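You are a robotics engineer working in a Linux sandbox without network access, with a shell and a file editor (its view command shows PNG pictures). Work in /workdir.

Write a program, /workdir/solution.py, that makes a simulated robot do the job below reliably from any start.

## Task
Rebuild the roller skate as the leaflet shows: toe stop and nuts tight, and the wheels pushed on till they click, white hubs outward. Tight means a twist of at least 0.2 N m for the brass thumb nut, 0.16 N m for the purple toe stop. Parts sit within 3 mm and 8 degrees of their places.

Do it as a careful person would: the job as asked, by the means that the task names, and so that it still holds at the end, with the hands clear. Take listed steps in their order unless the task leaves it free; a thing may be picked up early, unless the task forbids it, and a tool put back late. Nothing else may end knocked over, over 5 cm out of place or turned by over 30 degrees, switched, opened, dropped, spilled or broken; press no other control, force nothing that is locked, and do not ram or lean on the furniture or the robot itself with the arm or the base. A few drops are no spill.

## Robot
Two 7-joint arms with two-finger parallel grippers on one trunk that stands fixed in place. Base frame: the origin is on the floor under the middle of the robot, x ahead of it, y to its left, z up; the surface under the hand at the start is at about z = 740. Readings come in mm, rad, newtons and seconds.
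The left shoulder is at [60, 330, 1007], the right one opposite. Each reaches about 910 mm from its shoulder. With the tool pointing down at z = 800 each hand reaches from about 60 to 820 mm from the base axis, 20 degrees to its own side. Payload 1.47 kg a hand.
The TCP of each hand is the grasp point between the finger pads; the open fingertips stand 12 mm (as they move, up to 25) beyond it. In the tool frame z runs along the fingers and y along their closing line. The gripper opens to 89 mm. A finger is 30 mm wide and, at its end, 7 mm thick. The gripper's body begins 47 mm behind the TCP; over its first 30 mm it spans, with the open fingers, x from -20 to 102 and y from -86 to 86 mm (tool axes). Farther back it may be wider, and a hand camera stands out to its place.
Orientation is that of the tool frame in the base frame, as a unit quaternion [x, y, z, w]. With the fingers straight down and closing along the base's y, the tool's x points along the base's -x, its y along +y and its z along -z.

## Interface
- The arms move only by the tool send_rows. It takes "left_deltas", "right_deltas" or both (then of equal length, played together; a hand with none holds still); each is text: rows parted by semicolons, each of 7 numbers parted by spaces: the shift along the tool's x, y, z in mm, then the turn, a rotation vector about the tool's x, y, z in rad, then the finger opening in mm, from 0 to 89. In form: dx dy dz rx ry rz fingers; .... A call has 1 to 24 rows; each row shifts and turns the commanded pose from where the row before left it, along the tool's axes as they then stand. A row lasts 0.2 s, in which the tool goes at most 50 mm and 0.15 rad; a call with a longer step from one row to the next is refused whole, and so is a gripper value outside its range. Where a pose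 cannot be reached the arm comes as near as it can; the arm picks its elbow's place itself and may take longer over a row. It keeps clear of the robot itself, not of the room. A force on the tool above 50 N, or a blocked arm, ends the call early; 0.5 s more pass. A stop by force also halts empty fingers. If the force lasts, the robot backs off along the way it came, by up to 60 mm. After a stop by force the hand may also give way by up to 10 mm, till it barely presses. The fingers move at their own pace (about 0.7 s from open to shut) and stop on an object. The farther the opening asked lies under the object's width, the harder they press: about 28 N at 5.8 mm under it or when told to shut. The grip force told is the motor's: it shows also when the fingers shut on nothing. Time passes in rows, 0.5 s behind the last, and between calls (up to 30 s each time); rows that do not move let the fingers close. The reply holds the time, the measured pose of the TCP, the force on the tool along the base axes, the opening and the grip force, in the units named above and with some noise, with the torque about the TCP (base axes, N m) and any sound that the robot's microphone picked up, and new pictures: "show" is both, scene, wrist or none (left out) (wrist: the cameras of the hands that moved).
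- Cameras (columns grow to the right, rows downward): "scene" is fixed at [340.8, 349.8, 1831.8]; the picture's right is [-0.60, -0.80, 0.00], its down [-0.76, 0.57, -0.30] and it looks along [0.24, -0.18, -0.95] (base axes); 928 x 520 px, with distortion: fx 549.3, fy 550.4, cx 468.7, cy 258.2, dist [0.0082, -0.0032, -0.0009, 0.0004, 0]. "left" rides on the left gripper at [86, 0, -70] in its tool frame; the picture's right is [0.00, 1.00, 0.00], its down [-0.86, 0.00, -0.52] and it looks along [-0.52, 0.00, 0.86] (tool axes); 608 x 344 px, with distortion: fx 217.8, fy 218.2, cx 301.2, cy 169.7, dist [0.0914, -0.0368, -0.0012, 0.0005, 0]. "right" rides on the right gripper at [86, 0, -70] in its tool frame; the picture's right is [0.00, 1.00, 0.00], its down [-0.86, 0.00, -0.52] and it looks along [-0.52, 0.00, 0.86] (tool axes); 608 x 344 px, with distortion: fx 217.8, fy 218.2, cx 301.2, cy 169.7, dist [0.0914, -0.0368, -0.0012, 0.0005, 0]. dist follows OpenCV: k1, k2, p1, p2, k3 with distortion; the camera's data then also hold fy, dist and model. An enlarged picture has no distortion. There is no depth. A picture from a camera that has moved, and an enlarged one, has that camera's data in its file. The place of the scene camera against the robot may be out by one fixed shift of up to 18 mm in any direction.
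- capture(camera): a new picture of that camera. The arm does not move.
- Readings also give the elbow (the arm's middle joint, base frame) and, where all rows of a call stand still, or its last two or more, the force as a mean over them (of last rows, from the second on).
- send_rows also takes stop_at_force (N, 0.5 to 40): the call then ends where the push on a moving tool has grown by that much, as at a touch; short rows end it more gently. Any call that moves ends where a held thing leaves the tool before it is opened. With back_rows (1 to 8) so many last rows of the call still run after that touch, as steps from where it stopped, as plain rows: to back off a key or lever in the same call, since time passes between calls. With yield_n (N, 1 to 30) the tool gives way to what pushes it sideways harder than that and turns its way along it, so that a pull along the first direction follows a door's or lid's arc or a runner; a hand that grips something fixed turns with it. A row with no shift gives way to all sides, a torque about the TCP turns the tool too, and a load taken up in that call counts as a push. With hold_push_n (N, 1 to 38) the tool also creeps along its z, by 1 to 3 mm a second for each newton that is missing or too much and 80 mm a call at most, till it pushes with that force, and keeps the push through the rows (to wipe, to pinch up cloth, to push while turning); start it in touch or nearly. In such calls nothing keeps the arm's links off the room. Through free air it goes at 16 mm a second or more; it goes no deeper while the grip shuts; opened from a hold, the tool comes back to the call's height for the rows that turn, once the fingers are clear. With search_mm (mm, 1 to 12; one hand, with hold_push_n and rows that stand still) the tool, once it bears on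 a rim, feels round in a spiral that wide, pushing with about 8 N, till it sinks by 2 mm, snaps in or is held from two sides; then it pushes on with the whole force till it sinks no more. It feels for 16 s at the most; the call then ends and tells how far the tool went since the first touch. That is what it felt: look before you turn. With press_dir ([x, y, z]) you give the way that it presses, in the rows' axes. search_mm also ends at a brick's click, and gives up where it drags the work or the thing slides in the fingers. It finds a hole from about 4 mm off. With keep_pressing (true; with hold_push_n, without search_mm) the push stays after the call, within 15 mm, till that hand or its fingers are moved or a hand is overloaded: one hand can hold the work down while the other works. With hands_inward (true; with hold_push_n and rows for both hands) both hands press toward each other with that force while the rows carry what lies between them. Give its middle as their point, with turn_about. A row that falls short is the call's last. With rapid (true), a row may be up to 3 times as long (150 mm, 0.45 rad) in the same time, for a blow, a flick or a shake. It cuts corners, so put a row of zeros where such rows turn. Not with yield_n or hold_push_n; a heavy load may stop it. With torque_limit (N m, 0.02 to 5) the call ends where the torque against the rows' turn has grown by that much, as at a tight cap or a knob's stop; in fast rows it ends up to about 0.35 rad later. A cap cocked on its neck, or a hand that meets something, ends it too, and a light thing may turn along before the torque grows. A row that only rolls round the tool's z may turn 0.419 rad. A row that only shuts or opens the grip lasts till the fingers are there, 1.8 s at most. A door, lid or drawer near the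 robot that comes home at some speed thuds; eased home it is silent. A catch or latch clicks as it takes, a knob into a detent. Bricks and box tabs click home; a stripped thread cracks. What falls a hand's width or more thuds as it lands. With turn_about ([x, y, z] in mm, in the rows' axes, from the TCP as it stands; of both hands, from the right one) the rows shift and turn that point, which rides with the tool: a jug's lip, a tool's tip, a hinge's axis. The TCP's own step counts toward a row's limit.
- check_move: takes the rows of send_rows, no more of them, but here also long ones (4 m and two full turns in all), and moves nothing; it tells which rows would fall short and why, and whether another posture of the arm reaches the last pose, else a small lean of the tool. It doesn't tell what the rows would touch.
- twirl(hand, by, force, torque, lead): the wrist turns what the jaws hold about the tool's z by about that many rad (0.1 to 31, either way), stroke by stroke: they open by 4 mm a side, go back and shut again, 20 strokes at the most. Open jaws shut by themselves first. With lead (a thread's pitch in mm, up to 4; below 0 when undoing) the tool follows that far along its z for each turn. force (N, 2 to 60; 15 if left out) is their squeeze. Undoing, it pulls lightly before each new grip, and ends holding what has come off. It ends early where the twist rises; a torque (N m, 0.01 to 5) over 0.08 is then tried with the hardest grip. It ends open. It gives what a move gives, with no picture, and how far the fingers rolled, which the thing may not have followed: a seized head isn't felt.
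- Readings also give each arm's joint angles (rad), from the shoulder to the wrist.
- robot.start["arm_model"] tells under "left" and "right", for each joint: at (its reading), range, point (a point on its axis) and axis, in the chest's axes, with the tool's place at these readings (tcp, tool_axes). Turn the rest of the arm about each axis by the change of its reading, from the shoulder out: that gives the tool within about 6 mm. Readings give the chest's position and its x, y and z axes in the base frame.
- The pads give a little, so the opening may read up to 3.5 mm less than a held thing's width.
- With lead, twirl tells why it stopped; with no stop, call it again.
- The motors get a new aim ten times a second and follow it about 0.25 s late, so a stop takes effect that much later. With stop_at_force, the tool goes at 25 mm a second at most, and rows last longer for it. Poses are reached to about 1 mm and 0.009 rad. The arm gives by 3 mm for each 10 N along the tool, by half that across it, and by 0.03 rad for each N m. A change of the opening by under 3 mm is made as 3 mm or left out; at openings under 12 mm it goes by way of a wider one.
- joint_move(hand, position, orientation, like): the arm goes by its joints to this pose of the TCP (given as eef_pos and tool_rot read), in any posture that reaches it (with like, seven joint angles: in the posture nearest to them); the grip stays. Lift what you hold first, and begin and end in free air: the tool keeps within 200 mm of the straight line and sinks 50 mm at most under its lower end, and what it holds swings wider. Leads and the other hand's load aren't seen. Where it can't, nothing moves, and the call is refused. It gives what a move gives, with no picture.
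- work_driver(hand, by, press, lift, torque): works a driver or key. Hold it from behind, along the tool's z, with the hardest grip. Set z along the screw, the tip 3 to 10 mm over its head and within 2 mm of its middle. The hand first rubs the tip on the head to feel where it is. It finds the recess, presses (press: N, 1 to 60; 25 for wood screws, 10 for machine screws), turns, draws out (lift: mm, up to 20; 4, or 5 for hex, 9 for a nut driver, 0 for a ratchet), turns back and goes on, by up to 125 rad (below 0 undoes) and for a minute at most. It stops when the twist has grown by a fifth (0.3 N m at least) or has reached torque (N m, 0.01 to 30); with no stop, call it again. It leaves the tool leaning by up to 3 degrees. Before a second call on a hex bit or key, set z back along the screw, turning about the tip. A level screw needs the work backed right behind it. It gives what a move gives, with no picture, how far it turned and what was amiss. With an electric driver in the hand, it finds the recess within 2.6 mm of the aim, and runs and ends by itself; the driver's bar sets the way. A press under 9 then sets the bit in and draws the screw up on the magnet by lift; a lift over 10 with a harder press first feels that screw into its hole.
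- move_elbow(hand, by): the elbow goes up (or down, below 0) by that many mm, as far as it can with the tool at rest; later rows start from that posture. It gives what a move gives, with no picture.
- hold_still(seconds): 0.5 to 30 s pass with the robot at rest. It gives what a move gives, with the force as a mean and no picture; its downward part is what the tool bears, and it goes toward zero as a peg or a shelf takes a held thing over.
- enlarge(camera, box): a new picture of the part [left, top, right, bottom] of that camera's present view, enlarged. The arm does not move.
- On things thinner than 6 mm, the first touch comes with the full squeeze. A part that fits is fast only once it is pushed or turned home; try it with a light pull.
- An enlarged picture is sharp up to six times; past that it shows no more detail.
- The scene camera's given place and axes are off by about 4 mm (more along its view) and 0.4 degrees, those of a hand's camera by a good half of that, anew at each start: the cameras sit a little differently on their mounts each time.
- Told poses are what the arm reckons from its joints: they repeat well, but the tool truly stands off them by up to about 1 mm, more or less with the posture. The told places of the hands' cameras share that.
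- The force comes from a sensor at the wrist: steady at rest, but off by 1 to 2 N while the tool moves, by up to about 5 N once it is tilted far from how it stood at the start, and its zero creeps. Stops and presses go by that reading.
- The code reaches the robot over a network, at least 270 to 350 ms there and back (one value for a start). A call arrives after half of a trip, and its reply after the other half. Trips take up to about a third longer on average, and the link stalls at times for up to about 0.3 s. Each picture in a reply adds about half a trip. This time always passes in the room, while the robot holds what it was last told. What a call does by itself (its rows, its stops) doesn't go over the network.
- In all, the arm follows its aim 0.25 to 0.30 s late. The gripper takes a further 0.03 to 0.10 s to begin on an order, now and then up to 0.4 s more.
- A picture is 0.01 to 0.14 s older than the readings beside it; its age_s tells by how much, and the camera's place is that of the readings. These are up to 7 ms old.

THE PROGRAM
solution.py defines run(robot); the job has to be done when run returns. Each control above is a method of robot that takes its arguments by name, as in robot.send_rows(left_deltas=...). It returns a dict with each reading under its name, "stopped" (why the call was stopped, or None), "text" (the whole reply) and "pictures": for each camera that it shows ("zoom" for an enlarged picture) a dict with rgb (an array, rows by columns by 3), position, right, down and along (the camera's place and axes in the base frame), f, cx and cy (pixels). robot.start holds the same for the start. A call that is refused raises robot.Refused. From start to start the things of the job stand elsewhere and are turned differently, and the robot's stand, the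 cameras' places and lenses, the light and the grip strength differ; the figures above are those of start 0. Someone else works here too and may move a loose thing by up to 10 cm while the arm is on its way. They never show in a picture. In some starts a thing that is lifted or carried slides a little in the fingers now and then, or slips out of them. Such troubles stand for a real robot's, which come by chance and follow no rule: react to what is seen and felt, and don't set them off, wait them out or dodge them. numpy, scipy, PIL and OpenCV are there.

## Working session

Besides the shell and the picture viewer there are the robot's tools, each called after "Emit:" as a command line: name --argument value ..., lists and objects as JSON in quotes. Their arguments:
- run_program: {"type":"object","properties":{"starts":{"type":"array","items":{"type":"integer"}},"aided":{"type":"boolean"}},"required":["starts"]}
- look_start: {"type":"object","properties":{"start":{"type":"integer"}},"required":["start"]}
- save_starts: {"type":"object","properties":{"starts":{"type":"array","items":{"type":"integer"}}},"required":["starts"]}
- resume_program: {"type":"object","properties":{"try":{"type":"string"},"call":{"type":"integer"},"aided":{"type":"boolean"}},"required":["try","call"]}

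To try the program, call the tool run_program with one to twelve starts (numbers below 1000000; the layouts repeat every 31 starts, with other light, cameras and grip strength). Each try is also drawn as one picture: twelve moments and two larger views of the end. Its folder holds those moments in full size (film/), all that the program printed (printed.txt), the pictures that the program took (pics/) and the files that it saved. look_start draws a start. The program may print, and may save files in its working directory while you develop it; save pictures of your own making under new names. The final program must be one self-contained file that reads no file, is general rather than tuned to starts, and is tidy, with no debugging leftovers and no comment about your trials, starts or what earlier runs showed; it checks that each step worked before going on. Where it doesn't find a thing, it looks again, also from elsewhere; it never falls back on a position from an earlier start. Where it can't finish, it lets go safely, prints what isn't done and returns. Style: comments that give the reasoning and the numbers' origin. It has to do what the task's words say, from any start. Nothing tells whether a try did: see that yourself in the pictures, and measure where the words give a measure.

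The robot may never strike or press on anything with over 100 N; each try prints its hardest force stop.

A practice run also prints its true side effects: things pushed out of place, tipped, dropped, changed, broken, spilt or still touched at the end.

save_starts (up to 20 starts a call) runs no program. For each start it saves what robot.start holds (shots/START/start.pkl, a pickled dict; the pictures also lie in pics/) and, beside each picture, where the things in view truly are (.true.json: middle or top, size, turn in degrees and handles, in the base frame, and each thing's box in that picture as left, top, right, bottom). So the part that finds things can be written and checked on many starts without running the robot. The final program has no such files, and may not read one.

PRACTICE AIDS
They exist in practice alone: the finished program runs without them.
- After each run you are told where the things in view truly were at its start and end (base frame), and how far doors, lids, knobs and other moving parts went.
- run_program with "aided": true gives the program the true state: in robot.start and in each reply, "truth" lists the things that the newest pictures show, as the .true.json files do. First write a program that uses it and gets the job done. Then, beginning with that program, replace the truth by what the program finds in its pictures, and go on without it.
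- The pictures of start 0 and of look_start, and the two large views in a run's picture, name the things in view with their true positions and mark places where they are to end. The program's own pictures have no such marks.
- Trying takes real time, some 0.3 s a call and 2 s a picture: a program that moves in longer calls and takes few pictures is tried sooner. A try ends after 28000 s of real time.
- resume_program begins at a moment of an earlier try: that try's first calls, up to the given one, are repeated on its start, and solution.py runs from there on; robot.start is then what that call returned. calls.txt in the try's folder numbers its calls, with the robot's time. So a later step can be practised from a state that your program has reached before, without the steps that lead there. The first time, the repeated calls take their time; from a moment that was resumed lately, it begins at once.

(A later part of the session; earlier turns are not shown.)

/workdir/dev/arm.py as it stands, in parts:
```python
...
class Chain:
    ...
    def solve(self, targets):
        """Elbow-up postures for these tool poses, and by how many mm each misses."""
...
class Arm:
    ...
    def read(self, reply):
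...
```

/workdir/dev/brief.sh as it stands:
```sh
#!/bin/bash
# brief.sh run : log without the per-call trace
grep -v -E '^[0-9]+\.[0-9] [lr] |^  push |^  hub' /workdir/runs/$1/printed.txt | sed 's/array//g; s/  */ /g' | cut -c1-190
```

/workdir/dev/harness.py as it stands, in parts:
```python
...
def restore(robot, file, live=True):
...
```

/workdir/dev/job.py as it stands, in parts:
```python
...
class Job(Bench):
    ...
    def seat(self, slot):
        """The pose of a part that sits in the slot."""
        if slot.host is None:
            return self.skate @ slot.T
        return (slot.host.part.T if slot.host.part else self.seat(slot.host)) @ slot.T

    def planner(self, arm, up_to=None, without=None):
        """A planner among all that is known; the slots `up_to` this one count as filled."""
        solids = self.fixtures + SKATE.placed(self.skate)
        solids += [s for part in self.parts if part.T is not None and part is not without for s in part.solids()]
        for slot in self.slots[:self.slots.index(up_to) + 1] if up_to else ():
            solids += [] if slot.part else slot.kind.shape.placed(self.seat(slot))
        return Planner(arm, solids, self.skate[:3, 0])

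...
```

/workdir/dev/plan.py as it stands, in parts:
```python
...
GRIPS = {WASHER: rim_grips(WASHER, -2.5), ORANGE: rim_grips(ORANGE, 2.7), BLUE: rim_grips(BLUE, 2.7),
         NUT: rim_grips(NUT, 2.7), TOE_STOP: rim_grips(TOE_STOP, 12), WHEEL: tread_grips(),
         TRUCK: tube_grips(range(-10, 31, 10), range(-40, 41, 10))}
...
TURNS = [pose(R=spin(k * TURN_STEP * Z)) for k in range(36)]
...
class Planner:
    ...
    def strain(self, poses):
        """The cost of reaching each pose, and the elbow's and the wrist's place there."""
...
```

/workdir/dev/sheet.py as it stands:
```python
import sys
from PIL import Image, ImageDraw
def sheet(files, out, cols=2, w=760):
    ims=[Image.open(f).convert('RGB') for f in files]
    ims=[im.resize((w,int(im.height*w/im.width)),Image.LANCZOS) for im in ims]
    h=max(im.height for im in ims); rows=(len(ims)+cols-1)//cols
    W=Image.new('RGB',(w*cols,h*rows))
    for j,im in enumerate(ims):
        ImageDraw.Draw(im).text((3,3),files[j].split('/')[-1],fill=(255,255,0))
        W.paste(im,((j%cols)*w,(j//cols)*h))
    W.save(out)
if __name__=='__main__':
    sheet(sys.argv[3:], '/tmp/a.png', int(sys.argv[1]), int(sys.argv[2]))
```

```bash
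cd /workdir/runs; grep -n -B12 -A3 "snug" 022_start3/printed.txt | cut -c1-330 | sed 's/ q[-0-9. ]*//' | head -70; sed -n '/== toe stop/,/stroke 2/p' 022_start2/printed.txt | cut -c1-330; sed -n '/stroke 5/,/stroke 8/p' 022_start2/printed.txt | cut -c1-330 | head -16
```

```text
77-183.5 l move<stroke<screw p[604.2 111.5 958.9] F[ 5.  -2.1  1.9] M[ 0.22 -0.12  0.04] g37.5
78-188.4 l move<stroke<screw p[609.5 112.8 958.2] F[-0.1 -0.8  3.2] M[-0.15 -0.17  0.06] g37.5
79-  stroke 6  0.27 1.3 False 200 [-1.44 -0.2   1.46] F [-0.1 -0.8  3.2] twist 0.037 37.5
80-189.6 l fingers<screw<attempt p[609.5 114.3 956.8] F[-0.2  0.4  0.7] M[ 0.01 -0.06  0.04] g49.1
81-194.0 l move<stroke<screw p[606.7 105.2 959.1] F[ 0.1 -0.5  0. ] M[0.06 0.02 0.01] g49.1
82-195.4 l fingers<screw<attempt p[606.8 105.3 958.8] F[ 1.6 -0.9  0.1] M[ 0.05  0.02 -0.01] g37.5
83-197.8 l move<stroke<screw p[604.9 106.  958.7] F[ 1.6 -0.9  1.4] M[ 0.08  0.02 -0.15] g37.5stopped in row 8 (left hand): the torque grew by the amount asked; the commanded pose is now the measured one
84-  stroke 7  0.27 0.3 True 28 [-0.5  -0.54  1.93] F [ 1.6 -0.9  1.4] twist -0.152 37.5
85-199.0 l fingers<screw<attempt p[604.9 105.9 958.6] F[ 0.  -0.6 -0.1] M[ 0.08 -0.01  0.03] g49.7
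86-200.8 l move<stroke<screw p[606.1 105.4 957.9] F[ 0.2 -0.4 -0.1] M[0.06 0.02 0.03] g49.7
87-202.2 l fingers<screw<attempt p[606.5 105.3 958.1] F[ 1.5 -0.8  0. ] M[0.05 0.03 0.01] g37.3
88-204.4 l move<stroke<screw p[605.9 105.4 958.1] F[0.4 0.  0.8] M[ 0.04  0.01 -0.14] g37.3stopped in row 4 (left hand): the torque grew by the amount asked; the commanded pose is now the measured one
89:  stroke 8 snug 0.27 0.16 True 9 [-0.4  -0.3   1.34] F [0.4 0.  0.8] twist -0.17 37.3
90-205.6 l fingers<let_go<attempt p[606.1 105.4 958.2] F[ 0.2 -0.4 -0.2] M[0.07 0.02 0.03] g49.1
91-207.1 l move<let_go<attempt p[605.6 105.2 988.3] F[ 0.1 -0.4 -0.4] M[0.08 0.   0.01] g49.1
92-  seated 0.66 [-0.22 -0.39 -0.51] [-0.76  0.98 -0.  ]
--
395-773.4 l move<stroke<screw p[760.1 115.2 982.1] F[4.3 1.  1. ] M[ 0.02 -0.01  0.07] g26.7
396-  stroke 15  0.31 0.59 False 130 [0.08 0.07 0.41] F [4.3 1.  1. ] twist 0.015 26.7
397-775.4 l fingers<screw<attempt p[760.  115.  981.9] F[-0.2  0.   0.6] M[ 0.04 -0.01  0.03] g36.7
398-778.5 l move<stroke<screw p[757.4 105.6 982.7] F[ 0.1 -0.5 -0.1] M[0.05 0.01 0.03] g36.7
399-780.0 l fingers<screw<attempt p[757.6 105.1 982.6] F[ 2.  -1.7 -0.1] M[ 0.06 -0.01  0.03] g26.7
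400-785.6 l move<stroke<screw p[757.5 114.9 982.4] F[2.6 0.9 1. ] M[ 0.16 -0.18  0.07] g25.9
401-787.8 l move<stroke<screw p[760.1 116.1 982. ] F[2.7 0.9 1.3] M[ 0.06 -0.04  0.01] g25.7stopped in row 5 (left hand): the torque grew by the amount asked; the commanded pose is now the measured one
402-  stroke 16  0.31 0.05 True 129 [0.89 0.74 0.28] F [2.7 0.9 1.3] twist -0.039 25.7
403-789.0 l fingers<screw<attempt p[760.  116.  981.8] F[-0.1  0.   0.7] M[0.05 0.   0.01] g36.7
404-792.0 l move<stroke<screw p[756.7 105.9 982.8] F[ 0.1 -0.7 -0.1] M[0.08 0.01 0.04] g36.7
405-793.2 l fingers<screw<attempt p[757.1 105.4 983.2] F[ 2.2 -1.6  0. ] M[0.04 0.   0.04] g26.7
406-798.6 l move<stroke<screw p[755.  109.1 983. ] F[ 0.4 -0.9  0.5] M[ 0.06 -0.02  0.03] g25.9stopped in row 18 (left hand): the torque grew by the amount asked; the commanded pose is now the measured one
407:  stroke 17 snug 0.31 -0.48 True 49 [-0.87 -0.29  1.32] F [ 0.4 -0.9  0.5] twist -0.008 25.9
408-799.9 l fingers<let_go<attempt p[755.  109.2 982.9] F[ 0.  -0.6 -0.1] M[0.06 0.   0.05] g36.7
409-801.3 l move<let_go<attempt p[ 754.8  109.2 1012.7] F[ 0.1 -0.4 -0.3] M[ 0.04 -0.01  0.04] g36.7
410-  seated 0.54 [ 0.58 -0.69  0.42] [-0.17 -0.12  0.  ]
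--
520-1017.1 r fingers<screw<attempt p[676.2 105.4 983.5] F[ 1.2 -0.5 -0.4] M[ 0.14 -0.05 -0.02] g25.9
521-1022.8 r move<stroke<screw p[671.4 112.2 983. ] F[-1.8 -2.1  1.9] M[ 0.21 -0.19  0.07] g25.7
522-  stroke 18  0.31 0.44 False 110 [-0.53 -0.18  1.41] F [-1.8 -2.1  1.9] twist 0.115 25.7
523-1024.1 r fingers<screw<attempt p[670.9 112.2 982.2] F[-0.6 -0.8 -0.5] M[ 0.09 -0.12  0.08] g36.7
524-1026.8 r move<stroke<screw p[676.1 105.2 983.1] F[-0.6 -0.9 -0.2] M[ 0.11 -0.03 -0.03] g36.7
525-1028.0 r fingers<screw<attempt p[676.2 105.1 983.4] F[-0.8 -1.1  0. ] M[ 0.11 -0.03 -0.02] g25.9
526-1033.7 r move<stroke<screw p[671.  111.4 983. ] F[0.2 0.3 0.5] M[ 0.18 -0.14 -0.01] g25.7stopped in row 23 (right hand): the torque grew by the amount asked; the commanded pose is now the measured one
527-  stroke 19  0.31 -0.01 True 102 [-0.78 -0.08  1.43] F [0.2 0.3 0.5] twist 0.022 25.7
528-1035.0 r fingers<screw<attempt p[671.  111.4 982.9] F[-0.5 -0.9 -0.3] M[ 0.1  -0.09  0.08] g36.7
529-1037.7 r move<stroke<screw p[675.6 106.  982.3] F[-0.7 -1.1 -0.3] M[ 0.14 -0.04 -0.04] g36.7
530-1039.3 r fingers<screw<attempt p[675.7 106.  982. ] F[ 1.  -0.1 -0.3] M[ 0.16 -0.05 -0.04] g26.5
531-1040.8 r move<stroke<screw p[675.4 106.3 981.9] F[-1.3 -1.9  0.7] M[ 0.06 -0.09 -0.04] g26.5stopped in row 3 (right hand): the torque grew by the amount asked; the commanded pose is now the measured one
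532:  stroke 20 snug 0.31 -0.44 True 4 [ 0.89 -0.23  0.38] F [-1.3 -1.9  0.7] twist -0.002 26.5
533-1042.1 r fingers<let_go<attempt p[675.4 106.3 981.9] F[-0.6 -0.8 -0.3] M[ 0.11 -0.04 -0.03] g37.3
534-1043.6 r move<let_go<attempt p[ 676.   105.8 1012.1] F[-0.8 -0.8 -0.3] M[ 0.1  -0.06 -0.05] g37.3
535-  seated 0.64 [ 0.17 -1.13  1.03] [-1.14  0.27 -0.  ]
== toe stop: left cost 3.58 from [605.35  21.84 755.28] z [ 0.5   0.59 -0.64] -> [ 0.13  0.76 -0.64] arc 200
51.8 l swing<take<attempt p[ 600.4   15.4 1045.4] F[-0.8  0.  -0.1] M[-0.02 -0.08 -0.08] g88.4 q1.0 0.6 -0.3 1.3 -0.7 1.4 1.8
54.2 l move<take<attempt p[600.2  15.6 844.5] F[-0.7 -0.1 -0.4] M[ 0.01 -0.08 -0.05] g57.6 q1.0 0.8 -0.3 1.5 -0.8 1.1 2.1
  pick toe stop 0.76 (array([605.86,  22.17, 755.7 ]), array([0.52, 0.33, 0.42]), array([-0.,  0., -0.]))
58.7 l move<take<attempt p[600.5  15.8 778.8] F[-0.7 -0.3  0. ] M[-0.01 -0.06 -0.03] g57.6 q1.0 0.9 -0.3 1.5 -0.8 1.1 2.2
60.8 l fingers<take<attempt p[600.5  15.8 778.9] F[-0.9 -0.2  0. ] M[ 0.   -0.06 -0.04] g37.6 q1.0 0.9 -0.3 1.5 -0.8 1.1 2.2
65.1 l move<carry<slide_on p[609.5 131.  979.7] F[-0.2 -0.1 -0.8] M[ 0.04 -0.02 -0.03] g37.6 q0.9 0.7 -0.4 1.2 -0.6 1.6 2.0
  held 0.73 [ 1.15 -0.    0.37] [-0.01 -0.   -0.  ] slid 0.73 [ 1.16 -0.06  0.28] [-0.3  -0.04 -0.01]
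  host 0.76 [ 0.28  0.15 -0.49] pin 0.67 [ 0.07  0.03 -0.  ]
68.1 l move<slide_on<attempt p[605.  100.4 969.9] F[-0.5  0.1 -0.7] M[ 0.01 -0.05 -0.06] g37.6 q0.9 0.8 -0.4 1.1 -0.5 1.7 2.0
86.4 l press<slide_on<attempt p[605.4 101.1 960.4] F[-2.7  2.1  6.8] M[ 0.31  0.14 -0.04] g37.2 q0.9 0.8 -0.4 1.2 -0.5 1.6 2.0 the left tool went since the first touch: [-0.3, 0.0, -0.2]
87.5 l move<ease<press p[605.3 101.1 960.4] F[ 4.  -0.3 -0.2] M[ 0.05 -0.07 -0.09] g37.2 q0.9 0.8 -0.4 1.2 -0.5 1.6 2.0
88.6 l move<ease<press p[605.4 101.  960.4] F[-2.7  1.6  0.5] M[ 0.05 -0.05 -0.07] g37.2 q0.9 0.8 -0.4 1.2 -0.5 1.6 2.0
89.7 l move<ease<press p[605.4 101.  960.4] F[-0.6  0.4  0.1] M[ 0.03 -0.08 -0.06] g37.2 q0.9 0.8 -0.4 1.2 -0.5 1.6 2.0
  felt 5.59 [ 0.57 -0.72  5.59]
95.7 l move<stroke<screw p[607.7 119.4 960. ] F[ 6.2 -5.5 -1.3] M[-0.14 -0.03  0.2 ] g37.2 q-0.0 1.2 0.4 0.4 -2.7 -1.5 1.6
96.8 l move<stroke<screw p[607.7 119.4 960. ] F[ 7.3 -5.7 -0.6] M[-0.14 -0.08  0.17] g37.2 q-0.0 1.2 0.4 0.4 -2.7 -1.5 1.6 left hand out of reach, approached as far as the arm can: row 1 (row 1: the arm is stretched; short by 1.0 mm and 0.122 rad)
  stroke 0  0.27 7.3 False 175 [ 0.11 -0.52  5.2 ] F [ 7.3 -5.7 -0.6] twist 0.093 37.2
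98.9 l fingers<screw<attempt p[607.6 119.6 960. ] F[-0.7  0.1  0.1] M[-0.01 -0.07  0.09] g49.2 q-0.0 1.2 0.4 0.4 -2.7 -1.5 1.6
103.0 l move<stroke<screw p[605.9 102.  961.6] F[-0.3  0.1  0. ] M[-0.01 -0.02 -0.03] g49.2 q0.6 1.2 0.3 0.4 -1.0 2.2 2.2 left hand out of reach, approached as far as the arm can: row 13 (row 13: the arm is stretched; short by 2.0 mm and 0.192 rad)
104.3 l fingers<screw<attempt p[607.5 101.9 961.5] F[ 8.  -2.3 -0.1] M[ 0.    0.02 -0.08] g38.0 q0.6 1.2 0.3 0.4 -1.0 2.2 2.2
110.1 l move<stroke<screw p[606.2 118.3 961.2] F[ 6.3 -1.9  2.1] M[-0.04  0.03  0.08] g38.0 q-0.3 0.9 0.6 1.1 -2.7 -1.1 1.6
111.6 l move<stroke<screw p[607.8 118.6 960.8] F[12.5 -5.6  2.1] M[-0.12  0.1   0.2 ] g38.0 q-0.1 1.2 0.5 0.5 -2.7 -1.5 1.6 left hand out of reach, approached as far as the arm can: row 2 (row 2: the arm is stretched; short by 1.0 mm and 0.052 rad)
  stroke 1  0.27 6.43 False 175 [ 0.48 -0.61  5.85] F [12.5 -5.6  2.1] twist 0.116 38.0
113.7 l fingers<screw<attempt p[607.7 118.8 960.7] F[-0.1  0.  -0.3] M[-0.04  0.    0.02] g48.4 q-0.1 1.2 0.5 0.5 -2.7 -1.5 1.6
117.6 l move<stroke<screw p[605.1 102.6 960.2] F[-0.5  0.3 -0.2] M[-0.01 -0.04 -0.05] g48.4 q0.6 1.1 0.4 0.5 -1.0 2.2 2.2 left hand out of reach, approached as far as the arm can: row 13 (row 13: the arm is stretched; short by 2.0 mm and 0.175 rad)
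119.1 l fingers<screw<attempt p[607.6 102.4 960.6] F[ 4.6 -1.4 -0.2] M[-0.06 -0.18 -0.12] g37.6 q0.6 1.2 0.4 0.4 -1.0 2.2 2.2
125.0 l move<stroke<screw p[606.1 117.8 960. ] F[ 7.2 -2.6  2. ] M[0.06 0.04 0.11] g37.6 q-0.3 0.9 0.6 1.1 -2.7 -1.1 1.6
126.6 l move<stroke<screw p[607.8 118.  959.7] F[15.  -5.4  1.5] M[-0.03  0.09  0.2 ] g37.6 q-0.1 1.2 0.5 0.4 -2.7 -1.5 1.6 left hand out of reach, approached as far as the arm can: row 3 (row 3: the arm is stretched; short by 1.0 mm and 0.122 rad)
  stroke 2  0.27 5.55 False 175 [ 0.02 -0.69  4.7 ] F [15.  -5.4  1.5] twist 0.125 37.6
  stroke 5  0.27 2.93 False 176 [-0.27 -0.48  3.31] F [23.9 -4.3  1.2] twist 0.213 37.6
174.9 l fingers<screw<attempt p[607.4 117.8 958.3] F[-0.8  0.1  0. ] M[-0.04 -0.08  0.12] g49.2 q-0.0 1.2 0.3 0.4 -2.6 -1.5 1.5
176.2 l move<stroke<screw p[604.8 117.4 957.7] F[-0.8 -0.4 -0.4] M[-0.02 -0.09  0.12] g49.2 q0.1 1.5 0.1 -0.1 -2.4 -1.6 1.7 left hand out of reach, approached as far as the arm can: row 1 (row 1: joint 4, 6 at its end (1 is at the shoulder); short by 5.0 mm and 0.105 rad)
178.2 l fingers<screw<attempt p[606.7 117.5 958.3] F[ 4.1 -0.5 -0.2] M[-0.1  -0.22  0.1 ] g37.6 q0.1 1.4 0.1 -0.1 -2.4 -1.6 1.7
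179.5 l move<stroke<screw p[607.2 117.7 958.1] F[14.7 -1.7  1.6] M[-0.08  0.04  0.19] g37.6 q0.0 1.2 0.1 0.5 -2.4 -1.5 1.5 left hand out of reach, approached as far as the arm can: row 2 (row 2: the arm is stretched; short by 1.0 mm and 0.122 rad)
180.6 l move<stroke<screw p[607.2 117.7 958.1] F[14.1 -1.6  1.7] M[-0.09  0.01  0.18] g37.6 q0.0 1.2 0.1 0.5 -2.4 -1.5 1.5 left hand out of reach, approached as far as the arm can: row 1 (row 1: the arm is stretched; short by 1.0 mm and 0.122 rad)
  stroke 6  0.27 2.05 False 176 [-0.28 -0.34  3.07] F [14.1 -1.6  1.7] twist -0.058 37.6
182.8 l fingers<screw<attempt p[607.2 117.7 958.1] F[-0.6  0.3 -0.1] M[-0.06 -0.07  0.09] g49.2 q0.0 1.2 0.1 0.5 -2.4 -1.5 1.5
187.9 l move<stroke<screw p[603.4 102.5 958.1] F[-0.4 -0.2 -0.1] M[ 0.03 -0.03 -0.04] g49.2 q0.9 1.3 -1.3 0.4 0.4 2.1 1.9 left hand out of reach, approached as far as the arm can: row 13 (row 13: the arm is stretched; short by 2.0 mm and 0.14 rad)
189.4 l fingers<screw<attempt p[607.3 103.1 958.7] F[12.4 -1.   1. ] M[ 0.03 -0.16 -0.1 ] g38.0 q0.9 1.3 -1.3 0.5 0.4 2.1 1.9
195.4 l move<stroke<screw p[599.8 110.5 958. ] F[-0.1 -0.8  0. ] M[-0.08 -0.06  0.  ] g38.0 q1.7 0.4 -1.3 2.4 0.1 -0.2 0.4 stopped in row 23 (left hand): the torque grew by the amount asked; the commanded pose is now the measured one
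  stroke 7  0.27 1.17 True 84 [ 0.06 -2.01  3.16] F [-0.1 -0.8  0. ] twist 0.048 38.0
196.7 l fingers<screw<attempt p[599.8 110.4 958.1] F[-0.7 -0.1  0.2] M[-0.05 -0.06  0.03] g48.4 q1.7 0.4 -1.3 2.4 0.1 -0.2 0.4
199.2 l move<stroke<screw p[604.3 101.9 956.4] F[-0.5  0.1 -0.2] M[ 0.01 -0.04 -0.06] g48.4 q1.3 1.3 -1.4 1.2 0.3 1.6 1.6
200.7 l fingers<screw<attempt p[605.8 101.5 956.8] F[ 1.8 -0.5 -0.1] M[-0.02 -0.09 -0.09] g37.6 q1.3 1.3 -1.4 1.2 0.3 1.6 1.6
206.4 l move<stroke<screw p[598.6 108.2 956.4] F[ 4.3 -0.7  0. ] M[-0.18 -0.23  0.03] g37.6 q1.9 0.7 -1.4 2.3 0.3 0.1 0.6
```

```bash
cd /workdir/runs; ../dev/brief.sh 022_start4 | grep -v CHECKP | sed 's/\[ */[/g; s/(\[/[/g; s/\])/]/g' | grep -v "False\| pick \|host\|seated" | cut -c1-140; for r in 022_start1 022_start2 022_start3 022_start4; do echo $r; grep "out of reach" $r/printed.txt | awk '{print $3}' | sort | uniq -c; done; grep -h "heard" 022_start*/printed.txt | sed 's/.*heard/heard/' | sort | uniq -c
```

```text
calib left 0.56 [-2.38 -1.89 -0.52]
calib right 0.58 [0.99 0.81 -0.45]
skate 0.76 [717.06 111.43 901.26] [0.02 0.12 0.18]
board 1 0.69 [684.08 362.2 750.59] [0. 0. 13.11]
board -1 0.64 [691.31 -201.46 750.84] [0. 0. -1.47]
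 stray toe stop 0.63 ([646.2 , 23.78, 763.93], [-0., 0., -1.])
 two looks 0.4 [646.23 23.8 754.8 ] [-0. -0. 1.] free 0.42 [646.29 23.82 754.5 ] [-0.01 -0.01 1. ]
== toe stop: right cost 5.90 from [646.23 23.8 754.8 ] z [0. 0.65 -0.76] -> [-0.22 0.6 -0.77] arc 150
 held 0.64 [0.08 0.08 0.17] [-0.02 0.01 0. ] slid 0.71 [0.41 0.03 0.89] [-0.23 -1.29 0. ]
 felt 4.48 [0.13 -0.51 4.48]
 stroke 9 0.27 0.52 True 78 [0.02 -0.96 0.27] F [0.3 1.3 0.9] twist -0.245 38.1
 stroke 10 snug 0.27 0.13 True 2 [-0.41 -0.66 1.64] F [-0.5 -0.5 0.6] twist -0.224 37.5
== lower rear steel washer: left cost 1.17 from [671.61 415.77 761.09] z [0.5 0.03 -0.87] -> [0.47 -0.17 -0.87] arc 0
 held 0.7 [0.94 -0.24 -0.04] [-0.01 0.03 0. ] slid 0.71 [0.84 -0.26 -0.43] [-0.49 1.11 0.01]
 pressed -0.06 [0.5 -0.18 0.02]
== lower front steel washer: left cost 1.26 from [709.03 255.07 761.09] z [0.5 -0.06 -0.87] -> [0.47 -0.17 -0.87] arc 0
 held 0.71 [1.46 0.16 -0.08] [-0.01 0.04 -0. ] slid 0.75 [1.28 0.12 -0.74] [-0.44 1.68 0.02]
 pressed 12.31 [0.32 -0.47 12.31]
 felt 0.7 [1.62 -0.28 1.21]
== rear orange cushion: left cost 1.50 from [696.55 308.63 756.59] z [0.48 -0.15 -0.87] -> [0.47 -0.17 -0.87] arc 0
 held 0.59 [0.83 0.11 -0.13] [0.05 0.02 0. ] slid 0.76 [0.26 -0.06 -2.66] [0.18 -1.5 -0.01]
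 pressed 35.18 [1.48 -0.3 33.77]
 felt -2.15 [2.18 -0.27 -2.15]
== front orange cushion: right cost 1.83 from [692.72 -146.47 756.84] z [0.44 0.24 -0.87] -> [0.38 0.32 -0.87] arc 0
 held 0.55 [0.12 -0.34 -0.12] [-0.07 0.05 0. ] slid 0.68 [-0.57 -0.15 -2.79] [0.2 -1.57 -0.03]
 pressed 25.22 [-1.35 -0.64 24.32]
 felt -3.57 [-1.03 0. -3.57]
== rear truck: left cost 2.46 from [572.6 -266.43 778.04] z [0.28 -0.51 -0.81] -> [0.3 -0.5 -0.81] arc 0
 held 0.66 [0.58 -1.16 0.09] [-0.1 -0.01 0.35] slid 0.81 [1.17 -1.11 -1.73] [1.6 -1.05 1.13]
 pressed 0.12 [0.28 0.31 0.05]
== front truck: left cost 2.94 from [554.71 401.9 777.79] z [-0.17 -0.04 -0.98] -> [0.17 0. -0.99] arc 0
front truck: the truck slipped out of the fingers; trying again
 stray truck 0.69 ([562.04, 374.42, 760.83], [-0.35, -0.43, 0.83])
 two looks 0.76 [561.95 374.68 760.56] [-0.35 -0.43 0.83] free 0.78 [562.04 374.43 759.42] [-0.35 -0.43 0.83]
== front truck: left cost 3.26 from [561.95 374.68 760.56] z [0.02 0.41 -0.91] -> [0.34 0. -0.94] arc 0
front truck: the truck slipped out of the fingers; trying again
 stray truck 0.68 ([561.65, 334.66, 760.89], [-0.37, 0.42, 0.83])
 two looks 0.62 [560.92 334.53 760.53] [-0.36 0.42 0.83] free 0.64 [561.05 335. 758.79] [-0.36 0.42 0.83]
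== front truck: left cost 3.07 from [560.92 334.53 760.53] z [0.03 -0.41 -0.91] -> [0.34 0. -0.94] arc 0
 held 0.69 [0.17 -0.54 -0.36] [0.09 0.1 0.01] slid 0.74 [-0.46 -0.16 -0.79] [1.61 1.43 -0.54]
 pressed 1.52 [-0.14 0.27 1.52]
== rear blue cushion: left cost 1.95 from [684.08 362.2 756.09] z [0.64 0.03 -0.77] -> [0.63 0.11 -0.77] arc 0
 held 0.79 [0.98 0.1 0.1 ] [-0.01 -0.06 0. ] slid 0.85 [0.96 0.07 -0.73] [-0.41 -0.88 -0.01]
 pressed 7.75 [0.51 -0.63 5.11]
 felt -1.42 [2.07 -0.93 -1.42]
== front blue cushion: right cost 0.96 from [691.31 -201.46 756.34] z [0.64 0.1 -0.77] -> [0.63 0.11 -0.77] arc 0
 held 0.67 [0.25 0.23 -0.05] [0.05 0.11 0. ] slid 0.8 [0.04 0.22 -2.31] [0.69 -1.4 -0.04]
 pressed 16.45 [0.25 -0.48 16.45]
 felt -2.28 [-0.28 -0.66 -2.28]
== upper rear steel washer: left cost 1.36 from [694.13 -91.49 761.34] z [0.43 -0.26 -0.87] -> [0.49 -0.08 -0.87] arc 0
 held 0.73 [1.24 0.53 -0.07] [-0.01 0.02 0. ] slid 0.74 [1.1 0.52 -0.66] [-0.38 1.24 -0.04]
 pressed -0.25 [0.27 -0.71 -0.16]
== upper front steel washer: right cost 0.99 from [689.89 -256.44 761.34] z [0.64 0.1 -0.77] -> [0.6 0.22 -0.77] arc 0
 held 0.73 [-0.01 0.17 0.02] [0. 0. 0.] slid 0.74 [0. 0.18 0.15] [0.08 0.03 -0. ]
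 pressed -0.68 [-0.17 -0.61 -0.66]
== rear brass thumb nut: left cost 4.07 from [658.46 472.26 756.09] z [0.63 0.15 -0.77] -> [0.41 0.49 -0.77] arc 130
 held 0.56 [0.74 -0.09 0.16] [0. 0.04 -0. ] slid 0.57 [0.72 -0.09 0.29] [0.01 0.5 0.02]
 felt 9.83 [-0.35 -1.28 9.83]
 stroke 16 0.31 0.02 True 88 [0.32 -0.53 1.41] F [0.2 -0.9 -0.1] twist -0.031 25.9
 stroke 17 snug 0.31 -0.35 True 21 [-0.53 -0.87 0.93] F [-0.6 -1.1 -0.2] twist 0.05 25.9
== front brass thumb nut: right cost 4.57 from [688.41 -314.42 756.34] z [0.77 -0.02 -0.64] -> [-0.14 0.75 -0.64] arc 120
 held 0.63 [-0.16 0.07 -0.03] [-0. -0.01 0. ] slid 0.63 [0.14 0.06 -0.04] [-0.25 -3.48 -0.01]
 felt 8.59 [0.08 -0.49 8.59]
 stroke 18 0.31 -0.27 True 52 [0.55 -0.14 1.4 ] F [-0.7 -0.3 0.4] twist -0.173 25.9
 stroke 19 snug 0.31 -0.48 True 28 [-0.13 -0.2 1.03] F [-0.3 0.4 1.5] twist -0.064 25.9
== rear left wheel: left cost 4.02 from [607.44 228.33 780.59] z [0.13 -0.56 -0.82] -> [0.51 -0.58 -0.64] arc 0
 held 0.54 [0.01 -0.13 -1.17] [0.01 0.11 -0. ] slid 0.6 [-1.28 -0.14 -1.07] [-0.05 0.94 0. ]
 pressed 0.53 [-0.48 -0.19 0.91]
== rear right wheel: right cost 3.04 from [589.24 -85.8 780.84] z [0.17 0.22 -0.96] -> [0.62 0.22 -0.75] arc 0
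 held 0.43 [-0.24 -0.24 -0.66] [-0.02 -0.08 -0. ] slid 0.72 [-6.02 -0.23 2.05] [-0.14 -4.06 -0.01]
 pressed 0.71 [0.49 -0.24 0.71]
== front right wheel: right cost 2.73 from [587.5 -153.78 780.84] z [0.17 0.22 -0.96] -> [0.61 0.22 -0.76] arc 0
 held 0.68 [-0.21 -0.07 -0.27] [0.02 0.05 0. ] slid 0.72 [-1.16 -0.13 0.37] [0.2 -0.18 0. ]
 pressed 0.73 [0.43 -0.14 0.82]
== front left wheel: left cost 2.62 from [592.02 294.56 780.59] z [0.22 -0.18 -0.96] -> [0.62 -0.23 -0.75] arc 0
front left wheel: the wheel is not where it was; trying again
 stray wheel 0.58 ([595.54, 281.01, 778.2 ], [0.26, -0.97, -0.01])
 two looks 0.51 [596.13 280.34 777.17] [0.25 -0.97 -0. ] free 0.49 [595.89 280.73 778.05] [0.25 -0.97 -0.02]
== front left wheel: left cost 3.09 from [596.13 280.34 777.17] z [0.06 -0.22 -0.97] -> [0.62 -0.23 -0.75] arc 0
 held 0.48 [0.03 0.34 -0.45] [-0.07 -0.12 -0. ] slid 0.76 [2.55 0.11 -2.16] [-0.12 0.05 -0. ]
 pressed 0.06 [1.36 -0.8 -0.04]
ALL DONE
022_start1
022_start2
      2 move<carry<lay_down
      1 move<lay_down<empty_hand
      1 move<rise<use
      3 move<slide_on<attempt
     15 move<stroke<screw
022_start3
022_start4
      8 heard: snap
      1 heard: thud stopped in row 11 (left hand): the held thing left the tool; the commanded pose is now the measured one
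```

```bash
cd /workdir/runs; sed -n '/== front truck/,/== rear blue/p' 022_start4/printed.txt | cut -c1-250 | sed 's/array//g' | grep -v "hunt\|rise\|park" | head -40; cd 022_start4;  python3 ../../dev/sheet.py 3 600 f008* f009* $(ls *truck*.jpg | sed -n '4p;6,8p;10,11p;13p') 
```

```text
== front truck: left cost 2.94 from [554.71 401.9  777.79] z [-0.17 -0.04 -0.98] -> [ 0.17  0.   -0.99] arc 0
389.4 l swing<take<attempt p[ 588.   380.  1044.4] F[ 0.2 -0.2 -0.2] M[ 0.01  0.06 -0.02] g24.8 q-0.1 0.3 -0.0 1.3 0.0 1.6 1.7
391.7 l move<take<attempt p[587.8 380.4 845.2] F[ 0.  -0.4 -0.6] M[ 0.03  0.04 -0.01] g34.0 q-0.1 0.5 -0.0 1.8 0.0 1.1 1.7
  pick truck 0.7 (([555.5 , 400.52, 777.46]), ([ 0.79, -1.38, -0.33]), ([-0.  , -0.  , -0.04]))
395.0 l move<take<attempt p[588.9 378.8 807.5] F[ 0.2 -0.4 -0.2] M[ 0.05  0.05 -0.01] g34.0 q-0.1 0.5 -0.0 1.8 0.0 1.0 1.7
396.5 l fingers<take<attempt p[588.8 378.7 807.6] F[-0.2 -0.6 -0.2] M[0.06 0.04 0.  ] g13.5 q-0.1 0.5 -0.0 1.8 0.0 1.0 1.7
398.5 l move<carry<slide_on p[588.4 379.2 975.8] F[ 0.1 -0.3  1. ] M[0.02 0.02 0.  ] g0.0 q-0.1 0.3 -0.0 1.5 0.0 1.4 1.7 stopped in row 7 (left hand): the held thing left the tool; the commanded pose is now the measured one
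front truck: the truck slipped out of the fingers; trying again
  stray truck 0.69 (([562.04, 374.42, 760.83]), ([-0.35, -0.43,  0.83]))
  two looks 0.76 [561.95 374.68 760.56] [-0.35 -0.43  0.83] free 0.78 [562.04 374.43 759.42] [-0.35 -0.43  0.83]
== front truck: left cost 3.26 from [561.95 374.68 760.56] z [ 0.02  0.41 -0.91] -> [ 0.34  0.   -0.94] arc 0
423.3 l swing<take<attempt p[ 584.1  335.4 1044.2] F[ 0.1 -0.7 -0.1] M[0.07 0.04 0.02] g88.8 q0.2 0.2 -0.0 1.6 -0.4 1.4 2.0
425.6 l move<take<attempt p[583.7 335.7 848.3] F[-0.3 -0.4 -0.2] M[ 0.04 -0.01  0.  ] g33.5 q0.2 0.4 -0.1 2.0 -0.5 0.9 2.2
  pick truck 0.8 (([562.46, 372.65, 760.41]), ([ 0.51, -2.03, -0.15]), ([-0.  , -0.  ,  0.04]))
429.9 l move<take<attempt p[584.5 334.  784.8] F[ 0.  -0.7 -0.6] M[0.11 0.01 0.01] g33.5 q0.2 0.5 -0.1 2.0 -0.5 0.8 2.2
431.4 l fingers<take<attempt p[584.5 333.9 784.8] F[ 0.3 -0.7 -0.3] M[0.1  0.09 0.04] g14.0 q0.2 0.5 -0.1 2.0 -0.5 0.8 2.2
434.2 l move<carry<slide_on p[ 588.6  319.8 1015.1] F[ 0.  -0.7 -0.4] M[0.09 0.01 0.02] g0.0 q0.2 0.2 -0.1 1.7 -0.4 1.3 1.8 heard: thud stopped in row 11 (left hand): the held thing left the tool; the commanded pose is now the measured one
front truck: the truck slipped out of the fingers; trying again
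  stray truck 0.68 (([561.65, 334.66, 760.89]), ([-0.37,  0.42,  0.83]))
  two looks 0.62 [560.92 334.53 760.53] [-0.36  0.42  0.83] free 0.64 [561.05 335.   758.79] [-0.36  0.42  0.83]
== front truck: left cost 3.07 from [560.92 334.53 760.53] z [ 0.03 -0.41 -0.91] -> [ 0.34  0.   -0.94] arc 0
457.0 l swing<take<attempt p[ 581.8  374.4 1044.5] F[-0.2 -0.5 -0.8] M[ 0.01 -0.01 -0.01] g88.8 q-0.3 0.2 0.0 1.6 0.4 1.4 -2.0
459.3 l move<take<attempt p[581.9 373.7 848. ] F[-0.2 -0.4 -0.5] M[ 0.   -0.02  0.  ] g34.3 q-0.3 0.4 0.1 1.9 0.5 1.0 -2.2
  pick truck 0.68 (([563.72, 333.48, 760.28]), ([ 2.8 , -1.04, -0.24]), ([-0.  , -0.  ,  0.02]))
463.7 l move<take<attempt p[584.5 373.3 784.2] F[-0.2 -0.7 -0.4] M[0.04 0.   0.  ] g34.3 q-0.3 0.5 0.1 1.9 0.5 0.8 -2.3
465.0 l fingers<take<attempt p[584.5 373.3 784.2] F[ 0.  -0.2 -0.2] M[-0.01  0.02 -0.02] g14.0 q-0.3 0.5 0.1 1.9 0.5 0.8 -2.3
470.7 l move<carry<slide_on p[ 615.7  182.7 1029.8] F[ 0.5 -0.6 -1.1] M[0.06 0.11 0.  ] g14.0 q0.1 0.2 0.1 1.7 0.1 1.1 0.5
474.2 l move<carry<slide_on p[ 634.8   63.8 1003.7] F[-0.4 -0.6 -1.1] M[ 0.02 -0.05  0.03] g14.0 q0.4 0.3 0.0 1.6 -0.2 0.9 2.2
  held 0.69 [ 0.17 -0.54 -0.36] [0.09 0.1  0.01] slid 0.74 [-0.46 -0.16 -0.79] [ 1.61  1.43 -0.54]
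  host 0.75 [-0.18 -1.56 -0.9 ] pin 0.59 [ 0.07 -0.    0.  ]
476.9 l move<slide_on<attempt p[645.7  80.3 993.4] F[ 0.  -0.7 -1. ] M[0.03 0.01 0.03] g14.0 q0.4 0.3 0.0 1.7 -0.2 0.9 2.1
481.1 l press<slide_on<attempt p[645.1  80.  959.1] F[ 0.  -0.8  1.4] M[0.08 0.08 0.05] g14.0 q0.4 0.4 0.0 1.7 -0.2 0.8 2.2
  pressed 1.52 [-0.14  0.27  1.52]
482.8 l fingers<let_go<attempt p[645.   79.9 956.9] F[ 0.3 -0.8 -0.2] M[0.06 0.05 0.04] g24.8 q0.4 0.4 0.0 1.7 -0.2 0.8 2.2
484.3 l move<let_go<attempt p[645.4  80.1 987.4] F[-0.3 -0.5  0.1] M[ 0.04 -0.02  0.02] g24.8 q0.4 0.3 0.0 1.7 -0.2 0.8 2.1
  seated 0.72 [0.74 0.19 0.57] [ 0.36 -0.76 -0.06]
CHECKPOINT 201
== rear blue cushion: left cost 1.95 from [684.08 362.2  756.09] z [ 0.64  0.03 -0.77] -> [ 0.63  0.11 -0.77] arc 0
```

View /tmp/a.png

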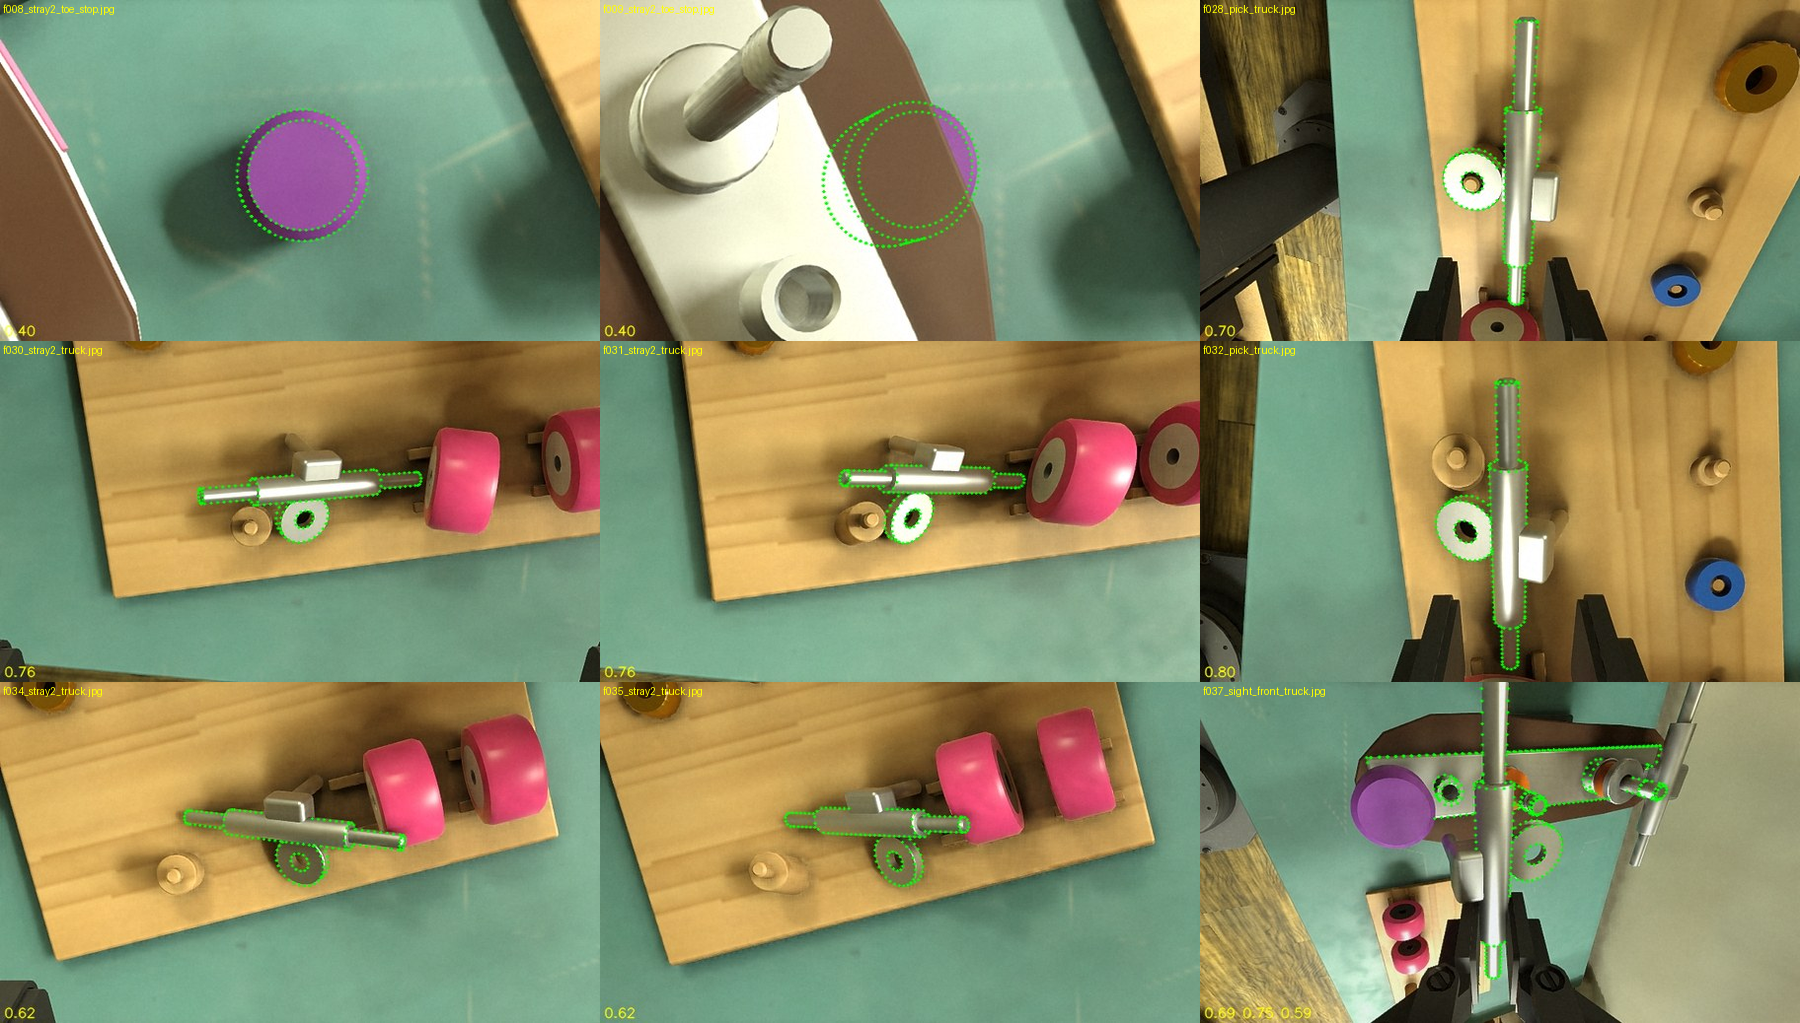

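```bash
cd /workdir/dev; cat t6.py; cat > t13.py <<'EOF'
import sys
src=''.join(open(f'/workdir/dev/{n}.py').read() for n in 'geo models arm plan job dbg stub harness'.split()); exec(src)
class R: Refused=Exception
job=restore(R(),'/workdir/runs/022_start2/ck26.pkl',live=False)
for slot in (job.slots[0],job.slots[11],job.slots[12]):
  for arm in job.arms:
    print(slot.name,arm.name,arm.chain.length)
    P=job.planner(arm,slot); seat=job.seat(slot)
    for (c,g),tilt in zip(GRIPS[slot.kind],range(0,51,10)):
        poses=np.array([seat@t@g for t in TURNS[::2]]); cost,_=P.strain(poses); q,m=arm.chain.solve(poses)
        o=np.roll(np.arange(18),9-cost.argmin())
        print(tilt,'cost',' '.join('%4.1f'%v if v<9 else '   -' for v in cost[o]))
        if tilt in(30,50): print('     q4',' '.join('%4.1f'%v for v in q[o,3])); print('     q6',' '.join('%4.1f'%v for v in q[o,5]))
print(arm.chain.low,arm.chain.high)
EOF
python3 t13.py
```

```text
import sys,pickle,time
exec(''.join(open(f'/workdir/dev/{n}.py').read() for n in 'geo models arm plan job dbg stub'.split()))
class R: pass
for st in map(int,sys.argv[1:]):
    r=R(); r.start=pickle.load(open(f'/workdir/shots/{st}/start.pkl','rb')); job=Job(r); stub_survey(job,st)
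    for slot in job.slots:
        t0=time.time()
        part,plan=job.choose(slot,GRIPS[slot.kind])
        A=plan.pick@plan.grip; B=job.seat(slot)@plan.place@plan.grip
        f=lambda T:f"z{T[:3,2]} xaz {math.degrees(bearing(T[:3,0])):.0f}"
        print(st,f'{slot.name:26s} {plan.arm.name[0]} {plan.cost:5.2f} from {part.T[:2,3].round()} {f(A)} -> {f(B)} arc {math.degrees(plan.arc):.0f} {time.time()-t0:.1f}s')
        part.T,part.slot,slot.part=job.seat(slot),slot,part
toe stop left 648.8667282056322
0 cost  0.1  0.1  0.1  0.1  0.1  0.1  0.1  0.1  0.1  0.1  0.1  0.1  0.2  1.2    -  0.7  0.2  0.1
10 cost    -  0.9  0.3  0.1  0.1  0.1  0.1  0.1  0.1  0.1  0.1  0.1  0.1  0.1  0.1  0.2  0.3  1.6
20 cost    -  1.8  0.5  0.2  0.1  0.1  0.1  0.1  0.1  0.1  0.1  0.1  0.1  0.1  0.1  0.2  0.6  2.7
30 cost    -    -    -  0.4  0.2  0.1  0.1  0.1  0.1  0.1  0.1  0.1  0.1  0.1  0.2  0.6    -    -
     q4  0.1  0.1  0.6  1.1  1.4  1.6  1.8  2.0  2.1  2.1  2.1  2.0  1.8  1.6  1.3  1.0  0.4  0.1
     q6  2.3  2.3  2.0  1.7  1.4  1.1  0.9  0.6  0.4  0.4  0.5  0.7  0.9  1.2  1.5  1.7  2.1  2.3
40 cost    -    -    -  2.0  0.2  0.2  0.2  0.2  0.2  0.1  0.2  0.2  0.2  0.2  0.3    -    -    -
50 cost    -    -    -    -  0.3  0.2  0.3  0.4  0.6  0.1  0.5  0.4  0.3  0.2  0.4    -    -    -
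     q4  0.1  0.1  0.1  0.4  1.3  1.7  1.9  2.1  2.2  2.4  2.2  2.1  1.9  1.6  1.1  0.2  0.1  0.1
     q6  2.5  2.5  2.4  2.1  1.6  1.2  0.9  0.6  0.2 -0.3  0.3  0.7  1.0  1.3  1.7  2.2  2.4  2.5
toe stop right 648.7848603452726
0 cost    -    -    -    -    -    -    -    -    -    -    -    -    -    -    -    -    -    -
10 cost    -    -    -    -    -    -  1.9  0.7  0.5  0.4  0.5  0.8  2.4    -    -    -    -    -
20 cost    -    -    -    -    -  4.4  0.3  0.2  0.1  0.1  0.1  0.2  0.4    -    -    -    -    -
30 cost    -    -    -    -    -  1.7  0.2  0.1  0.1  0.1  0.1  0.1  0.2  3.9    -    -    -    -
     q4  0.4  0.4  0.4  0.3  0.3  0.8  1.3  1.5  1.6  1.7  1.6  1.5  1.2  0.8  0.3  0.3  0.4  0.4
     q6  2.0  2.0  1.9  1.9  1.7  1.4  1.0  0.8  0.6  0.5  0.6  0.8  1.1  1.4  1.8  1.9  1.9  2.0
40 cost    -    -    -    -    -  1.1  0.2  0.1  0.1  0.1  0.1  0.1  0.2  2.4    -    -    -    -
50 cost    -    -    -    -    -  0.9  0.2  0.3  0.2  0.1  0.2  0.2  0.2  2.0    -    -    -    -
     q4  0.5  0.5  0.3  0.2  0.1  0.9  1.5  1.7  1.9  2.0  1.9  1.7  1.4  0.8  0.1  0.2  0.4  0.5
     q6  2.3  2.2  2.2  2.1  1.9  1.4  0.9  0.5  0.0 -0.1  0.0  0.5  0.9  1.4  1.9  2.1  2.1  2.2
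rear brass thumb nut left 648.8667282056322
0 cost    -    -    -    -    -    -    -    -    -    -    -    -    -    -    -    -    -    -
10 cost    -    -    -    -    -    -    -    -    -    -    -    -    -    -    -    -    -    -
20 cost    -    -    -    -    -    -    -  1.1  0.4  0.3  0.3  0.8    -    -    -    -    -    -
30 cost    -    -    -    -    -    -  2.0  0.2  0.1  0.1  0.1  0.2  0.8    -    -    -    -    -
     q4  0.4  0.4  0.4  0.3  0.3  0.3  0.8  1.2  1.4  1.4  1.4  1.3  0.9  0.2  0.3  0.3  0.4  0.4
     q6  2.0  2.0  1.9  1.9  1.8  1.6  1.3  0.9  0.7  0.6  0.7  0.9  1.2  1.7  1.7  1.9  1.9  1.9
40 cost    -    -    -    -    -    -  0.5  0.2  0.1  0.1  0.1  0.1  0.3    -    -    -    -    -
50 cost    -    -    -    -    -    -  0.4  0.2  0.2  0.1  0.1  0.2  0.3    -    -    -    -    -
     q4  0.5  0.5  0.4  0.2  0.1  0.1  1.1  1.5  1.7  1.8  1.8  1.6  1.3  0.4  0.0  0.2  0.3  0.4
     q6  2.2  2.2  2.1  2.1  1.9  1.7  1.0  0.6  0.2 -0.0  0.1  0.5  0.9  1.5  1.9  2.0  2.1  2.2
rear brass thumb nut right 648.7848603452726
0 cost    -    -    -    -    -    -    -    -    -    -    -    -    -    -    -    -    -    -
10 cost    -    -    -    -    -    -    -    -    -    -    -    -    -    -    -    -    -    -
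20 cost    -    -    -    -    -    -    -    -    -    -    -    -    -    -    -    -    -    -
30 cost    -    -    -    -    -    -    -    -    -    -    -    -    -    -    -    -    -    -
     q4  0.4  0.4  0.4  0.7  0.3  0.3  0.3  0.3  0.2  0.1  0.3  0.4  0.1  0.1  0.3  0.3  0.3  0.3
     q6  1.7  1.9  1.9  1.7  1.8  1.8  1.6  1.5  1.4  1.3  1.1  1.0  1.3  1.4  1.5  1.6  1.7  1.8
40 cost    -    -    -    -    -    -    -  5.2  0.5  0.4  1.9    -    -    -    -    -    -    -
50 cost    -    -    -    -    -    -    -  0.4  0.2  0.1  0.3    -    -    -    -    -    -    -
     q4  0.5  0.4  0.3  0.2  0.1  0.1  0.3  1.1  1.3  1.3  1.1  0.5  0.1  0.1  0.2  0.3  0.4  0.5
     q6  2.1  1.9  2.0  1.9  1.7  1.5  1.2  0.6  0.2  0.2  0.5  1.0  1.4  1.7  1.9  2.0  1.9  2.1
front brass thumb nut left 648.8667282056322
0 cost  0.6  0.5  0.4  0.4  0.4  1.1    -  1.2  0.4  0.4  0.4  0.5  0.6  0.7  0.7  0.8  0.7  0.7
10 cost    -    -    -  3.0  0.7  0.3  0.2  0.1  0.1  0.1  0.1  0.1  0.2  0.3  0.7  2.9    -    -
20 cost    -    -    -    -  1.9  0.3  0.1  0.1  0.1  0.1  0.1  0.1  0.1  0.3  1.7    -    -    -
30 cost    -    -    -    -    -  0.2  0.1  0.1  0.1  0.1  0.1  0.1  0.1  0.2    -    -    -    -
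     q4  0.0  0.0  0.0  0.1  0.7  1.2  1.5  1.7  1.8  1.9  1.8  1.7  1.5  1.2  0.7  0.1  0.0  0.0
     q6  2.3  2.2  2.2  2.1  1.7  1.3  1.0  0.8  0.6  0.5  0.6  0.8  1.0  1.3  1.7  2.1  2.2  2.2
40 cost    -    -    -    -    -  0.3  0.2  0.2  0.1  0.1  0.1  0.2  0.2  0.2    -    -    -    -
50 cost    -    -    -    -    -  0.3  0.2  0.3  0.4  0.1  0.4  0.3  0.2  0.3    -    -    -    -
     q4  0.0  0.0  0.0  0.0  0.2  1.2  1.6  1.9  2.0  2.2  2.0  1.9  1.6  1.2  0.3  0.0  0.0  0.0
     q6  2.5  2.4  2.3  2.2  1.9  1.3  1.0  0.6  0.2 -0.1  0.2  0.6  1.0  1.3  1.9  2.2  2.3  2.4
front brass thumb nut right 648.7848603452726
0 cost    -    -    -    -    -    -    -    -    -    -    -    -    -    -    -    -    -    -
10 cost    -    -    -    -    -    -    -    -    -    -    -    -    -    -    -    -    -    -
20 cost    -    -    -    -    -    -    -    -  1.4  1.1  2.7    -    -    -    -    -    -    -
30 cost    -    -    -    -    -    -    -  0.3  0.2  0.1  0.2  0.7    -    -    -    -    -    -
     q4  0.4  0.4  0.4  0.3  0.3  0.3  0.7  1.1  1.3  1.3  1.2  1.0  0.3  0.3  0.3  0.3  0.4  0.4
     q6  2.0  1.9  1.9  1.8  1.7  1.6  1.2  0.9  0.7  0.7  0.8  1.0  1.5  1.6  1.8  1.9  1.8  1.9
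40 cost    -    -    -    -    -    -  0.7  0.2  0.1  0.1  0.1  0.2    -    -    -    -    -    -
50 cost    -    -    -    -    -    -  0.4  0.2  0.1  0.1  0.2  0.2  1.6    -    -    -    -    -
     q4  0.5  0.4  0.3  0.2  0.1  0.2  1.1  1.5  1.7  1.7  1.6  1.4  0.9  0.1  0.1  0.2  0.4  0.5
     q6  2.2  2.1  2.1  2.0  1.8  1.6  0.9  0.5  0.1  0.0  0.2  0.7  1.2  1.7  1.9  2.1  2.1  2.2
[-3.05 -2.02 -3.05 -0.05 -3.05 -1.66 -3.05] [3.05 2.06 3.05 3.16 3.05 3.11 3.05]
```

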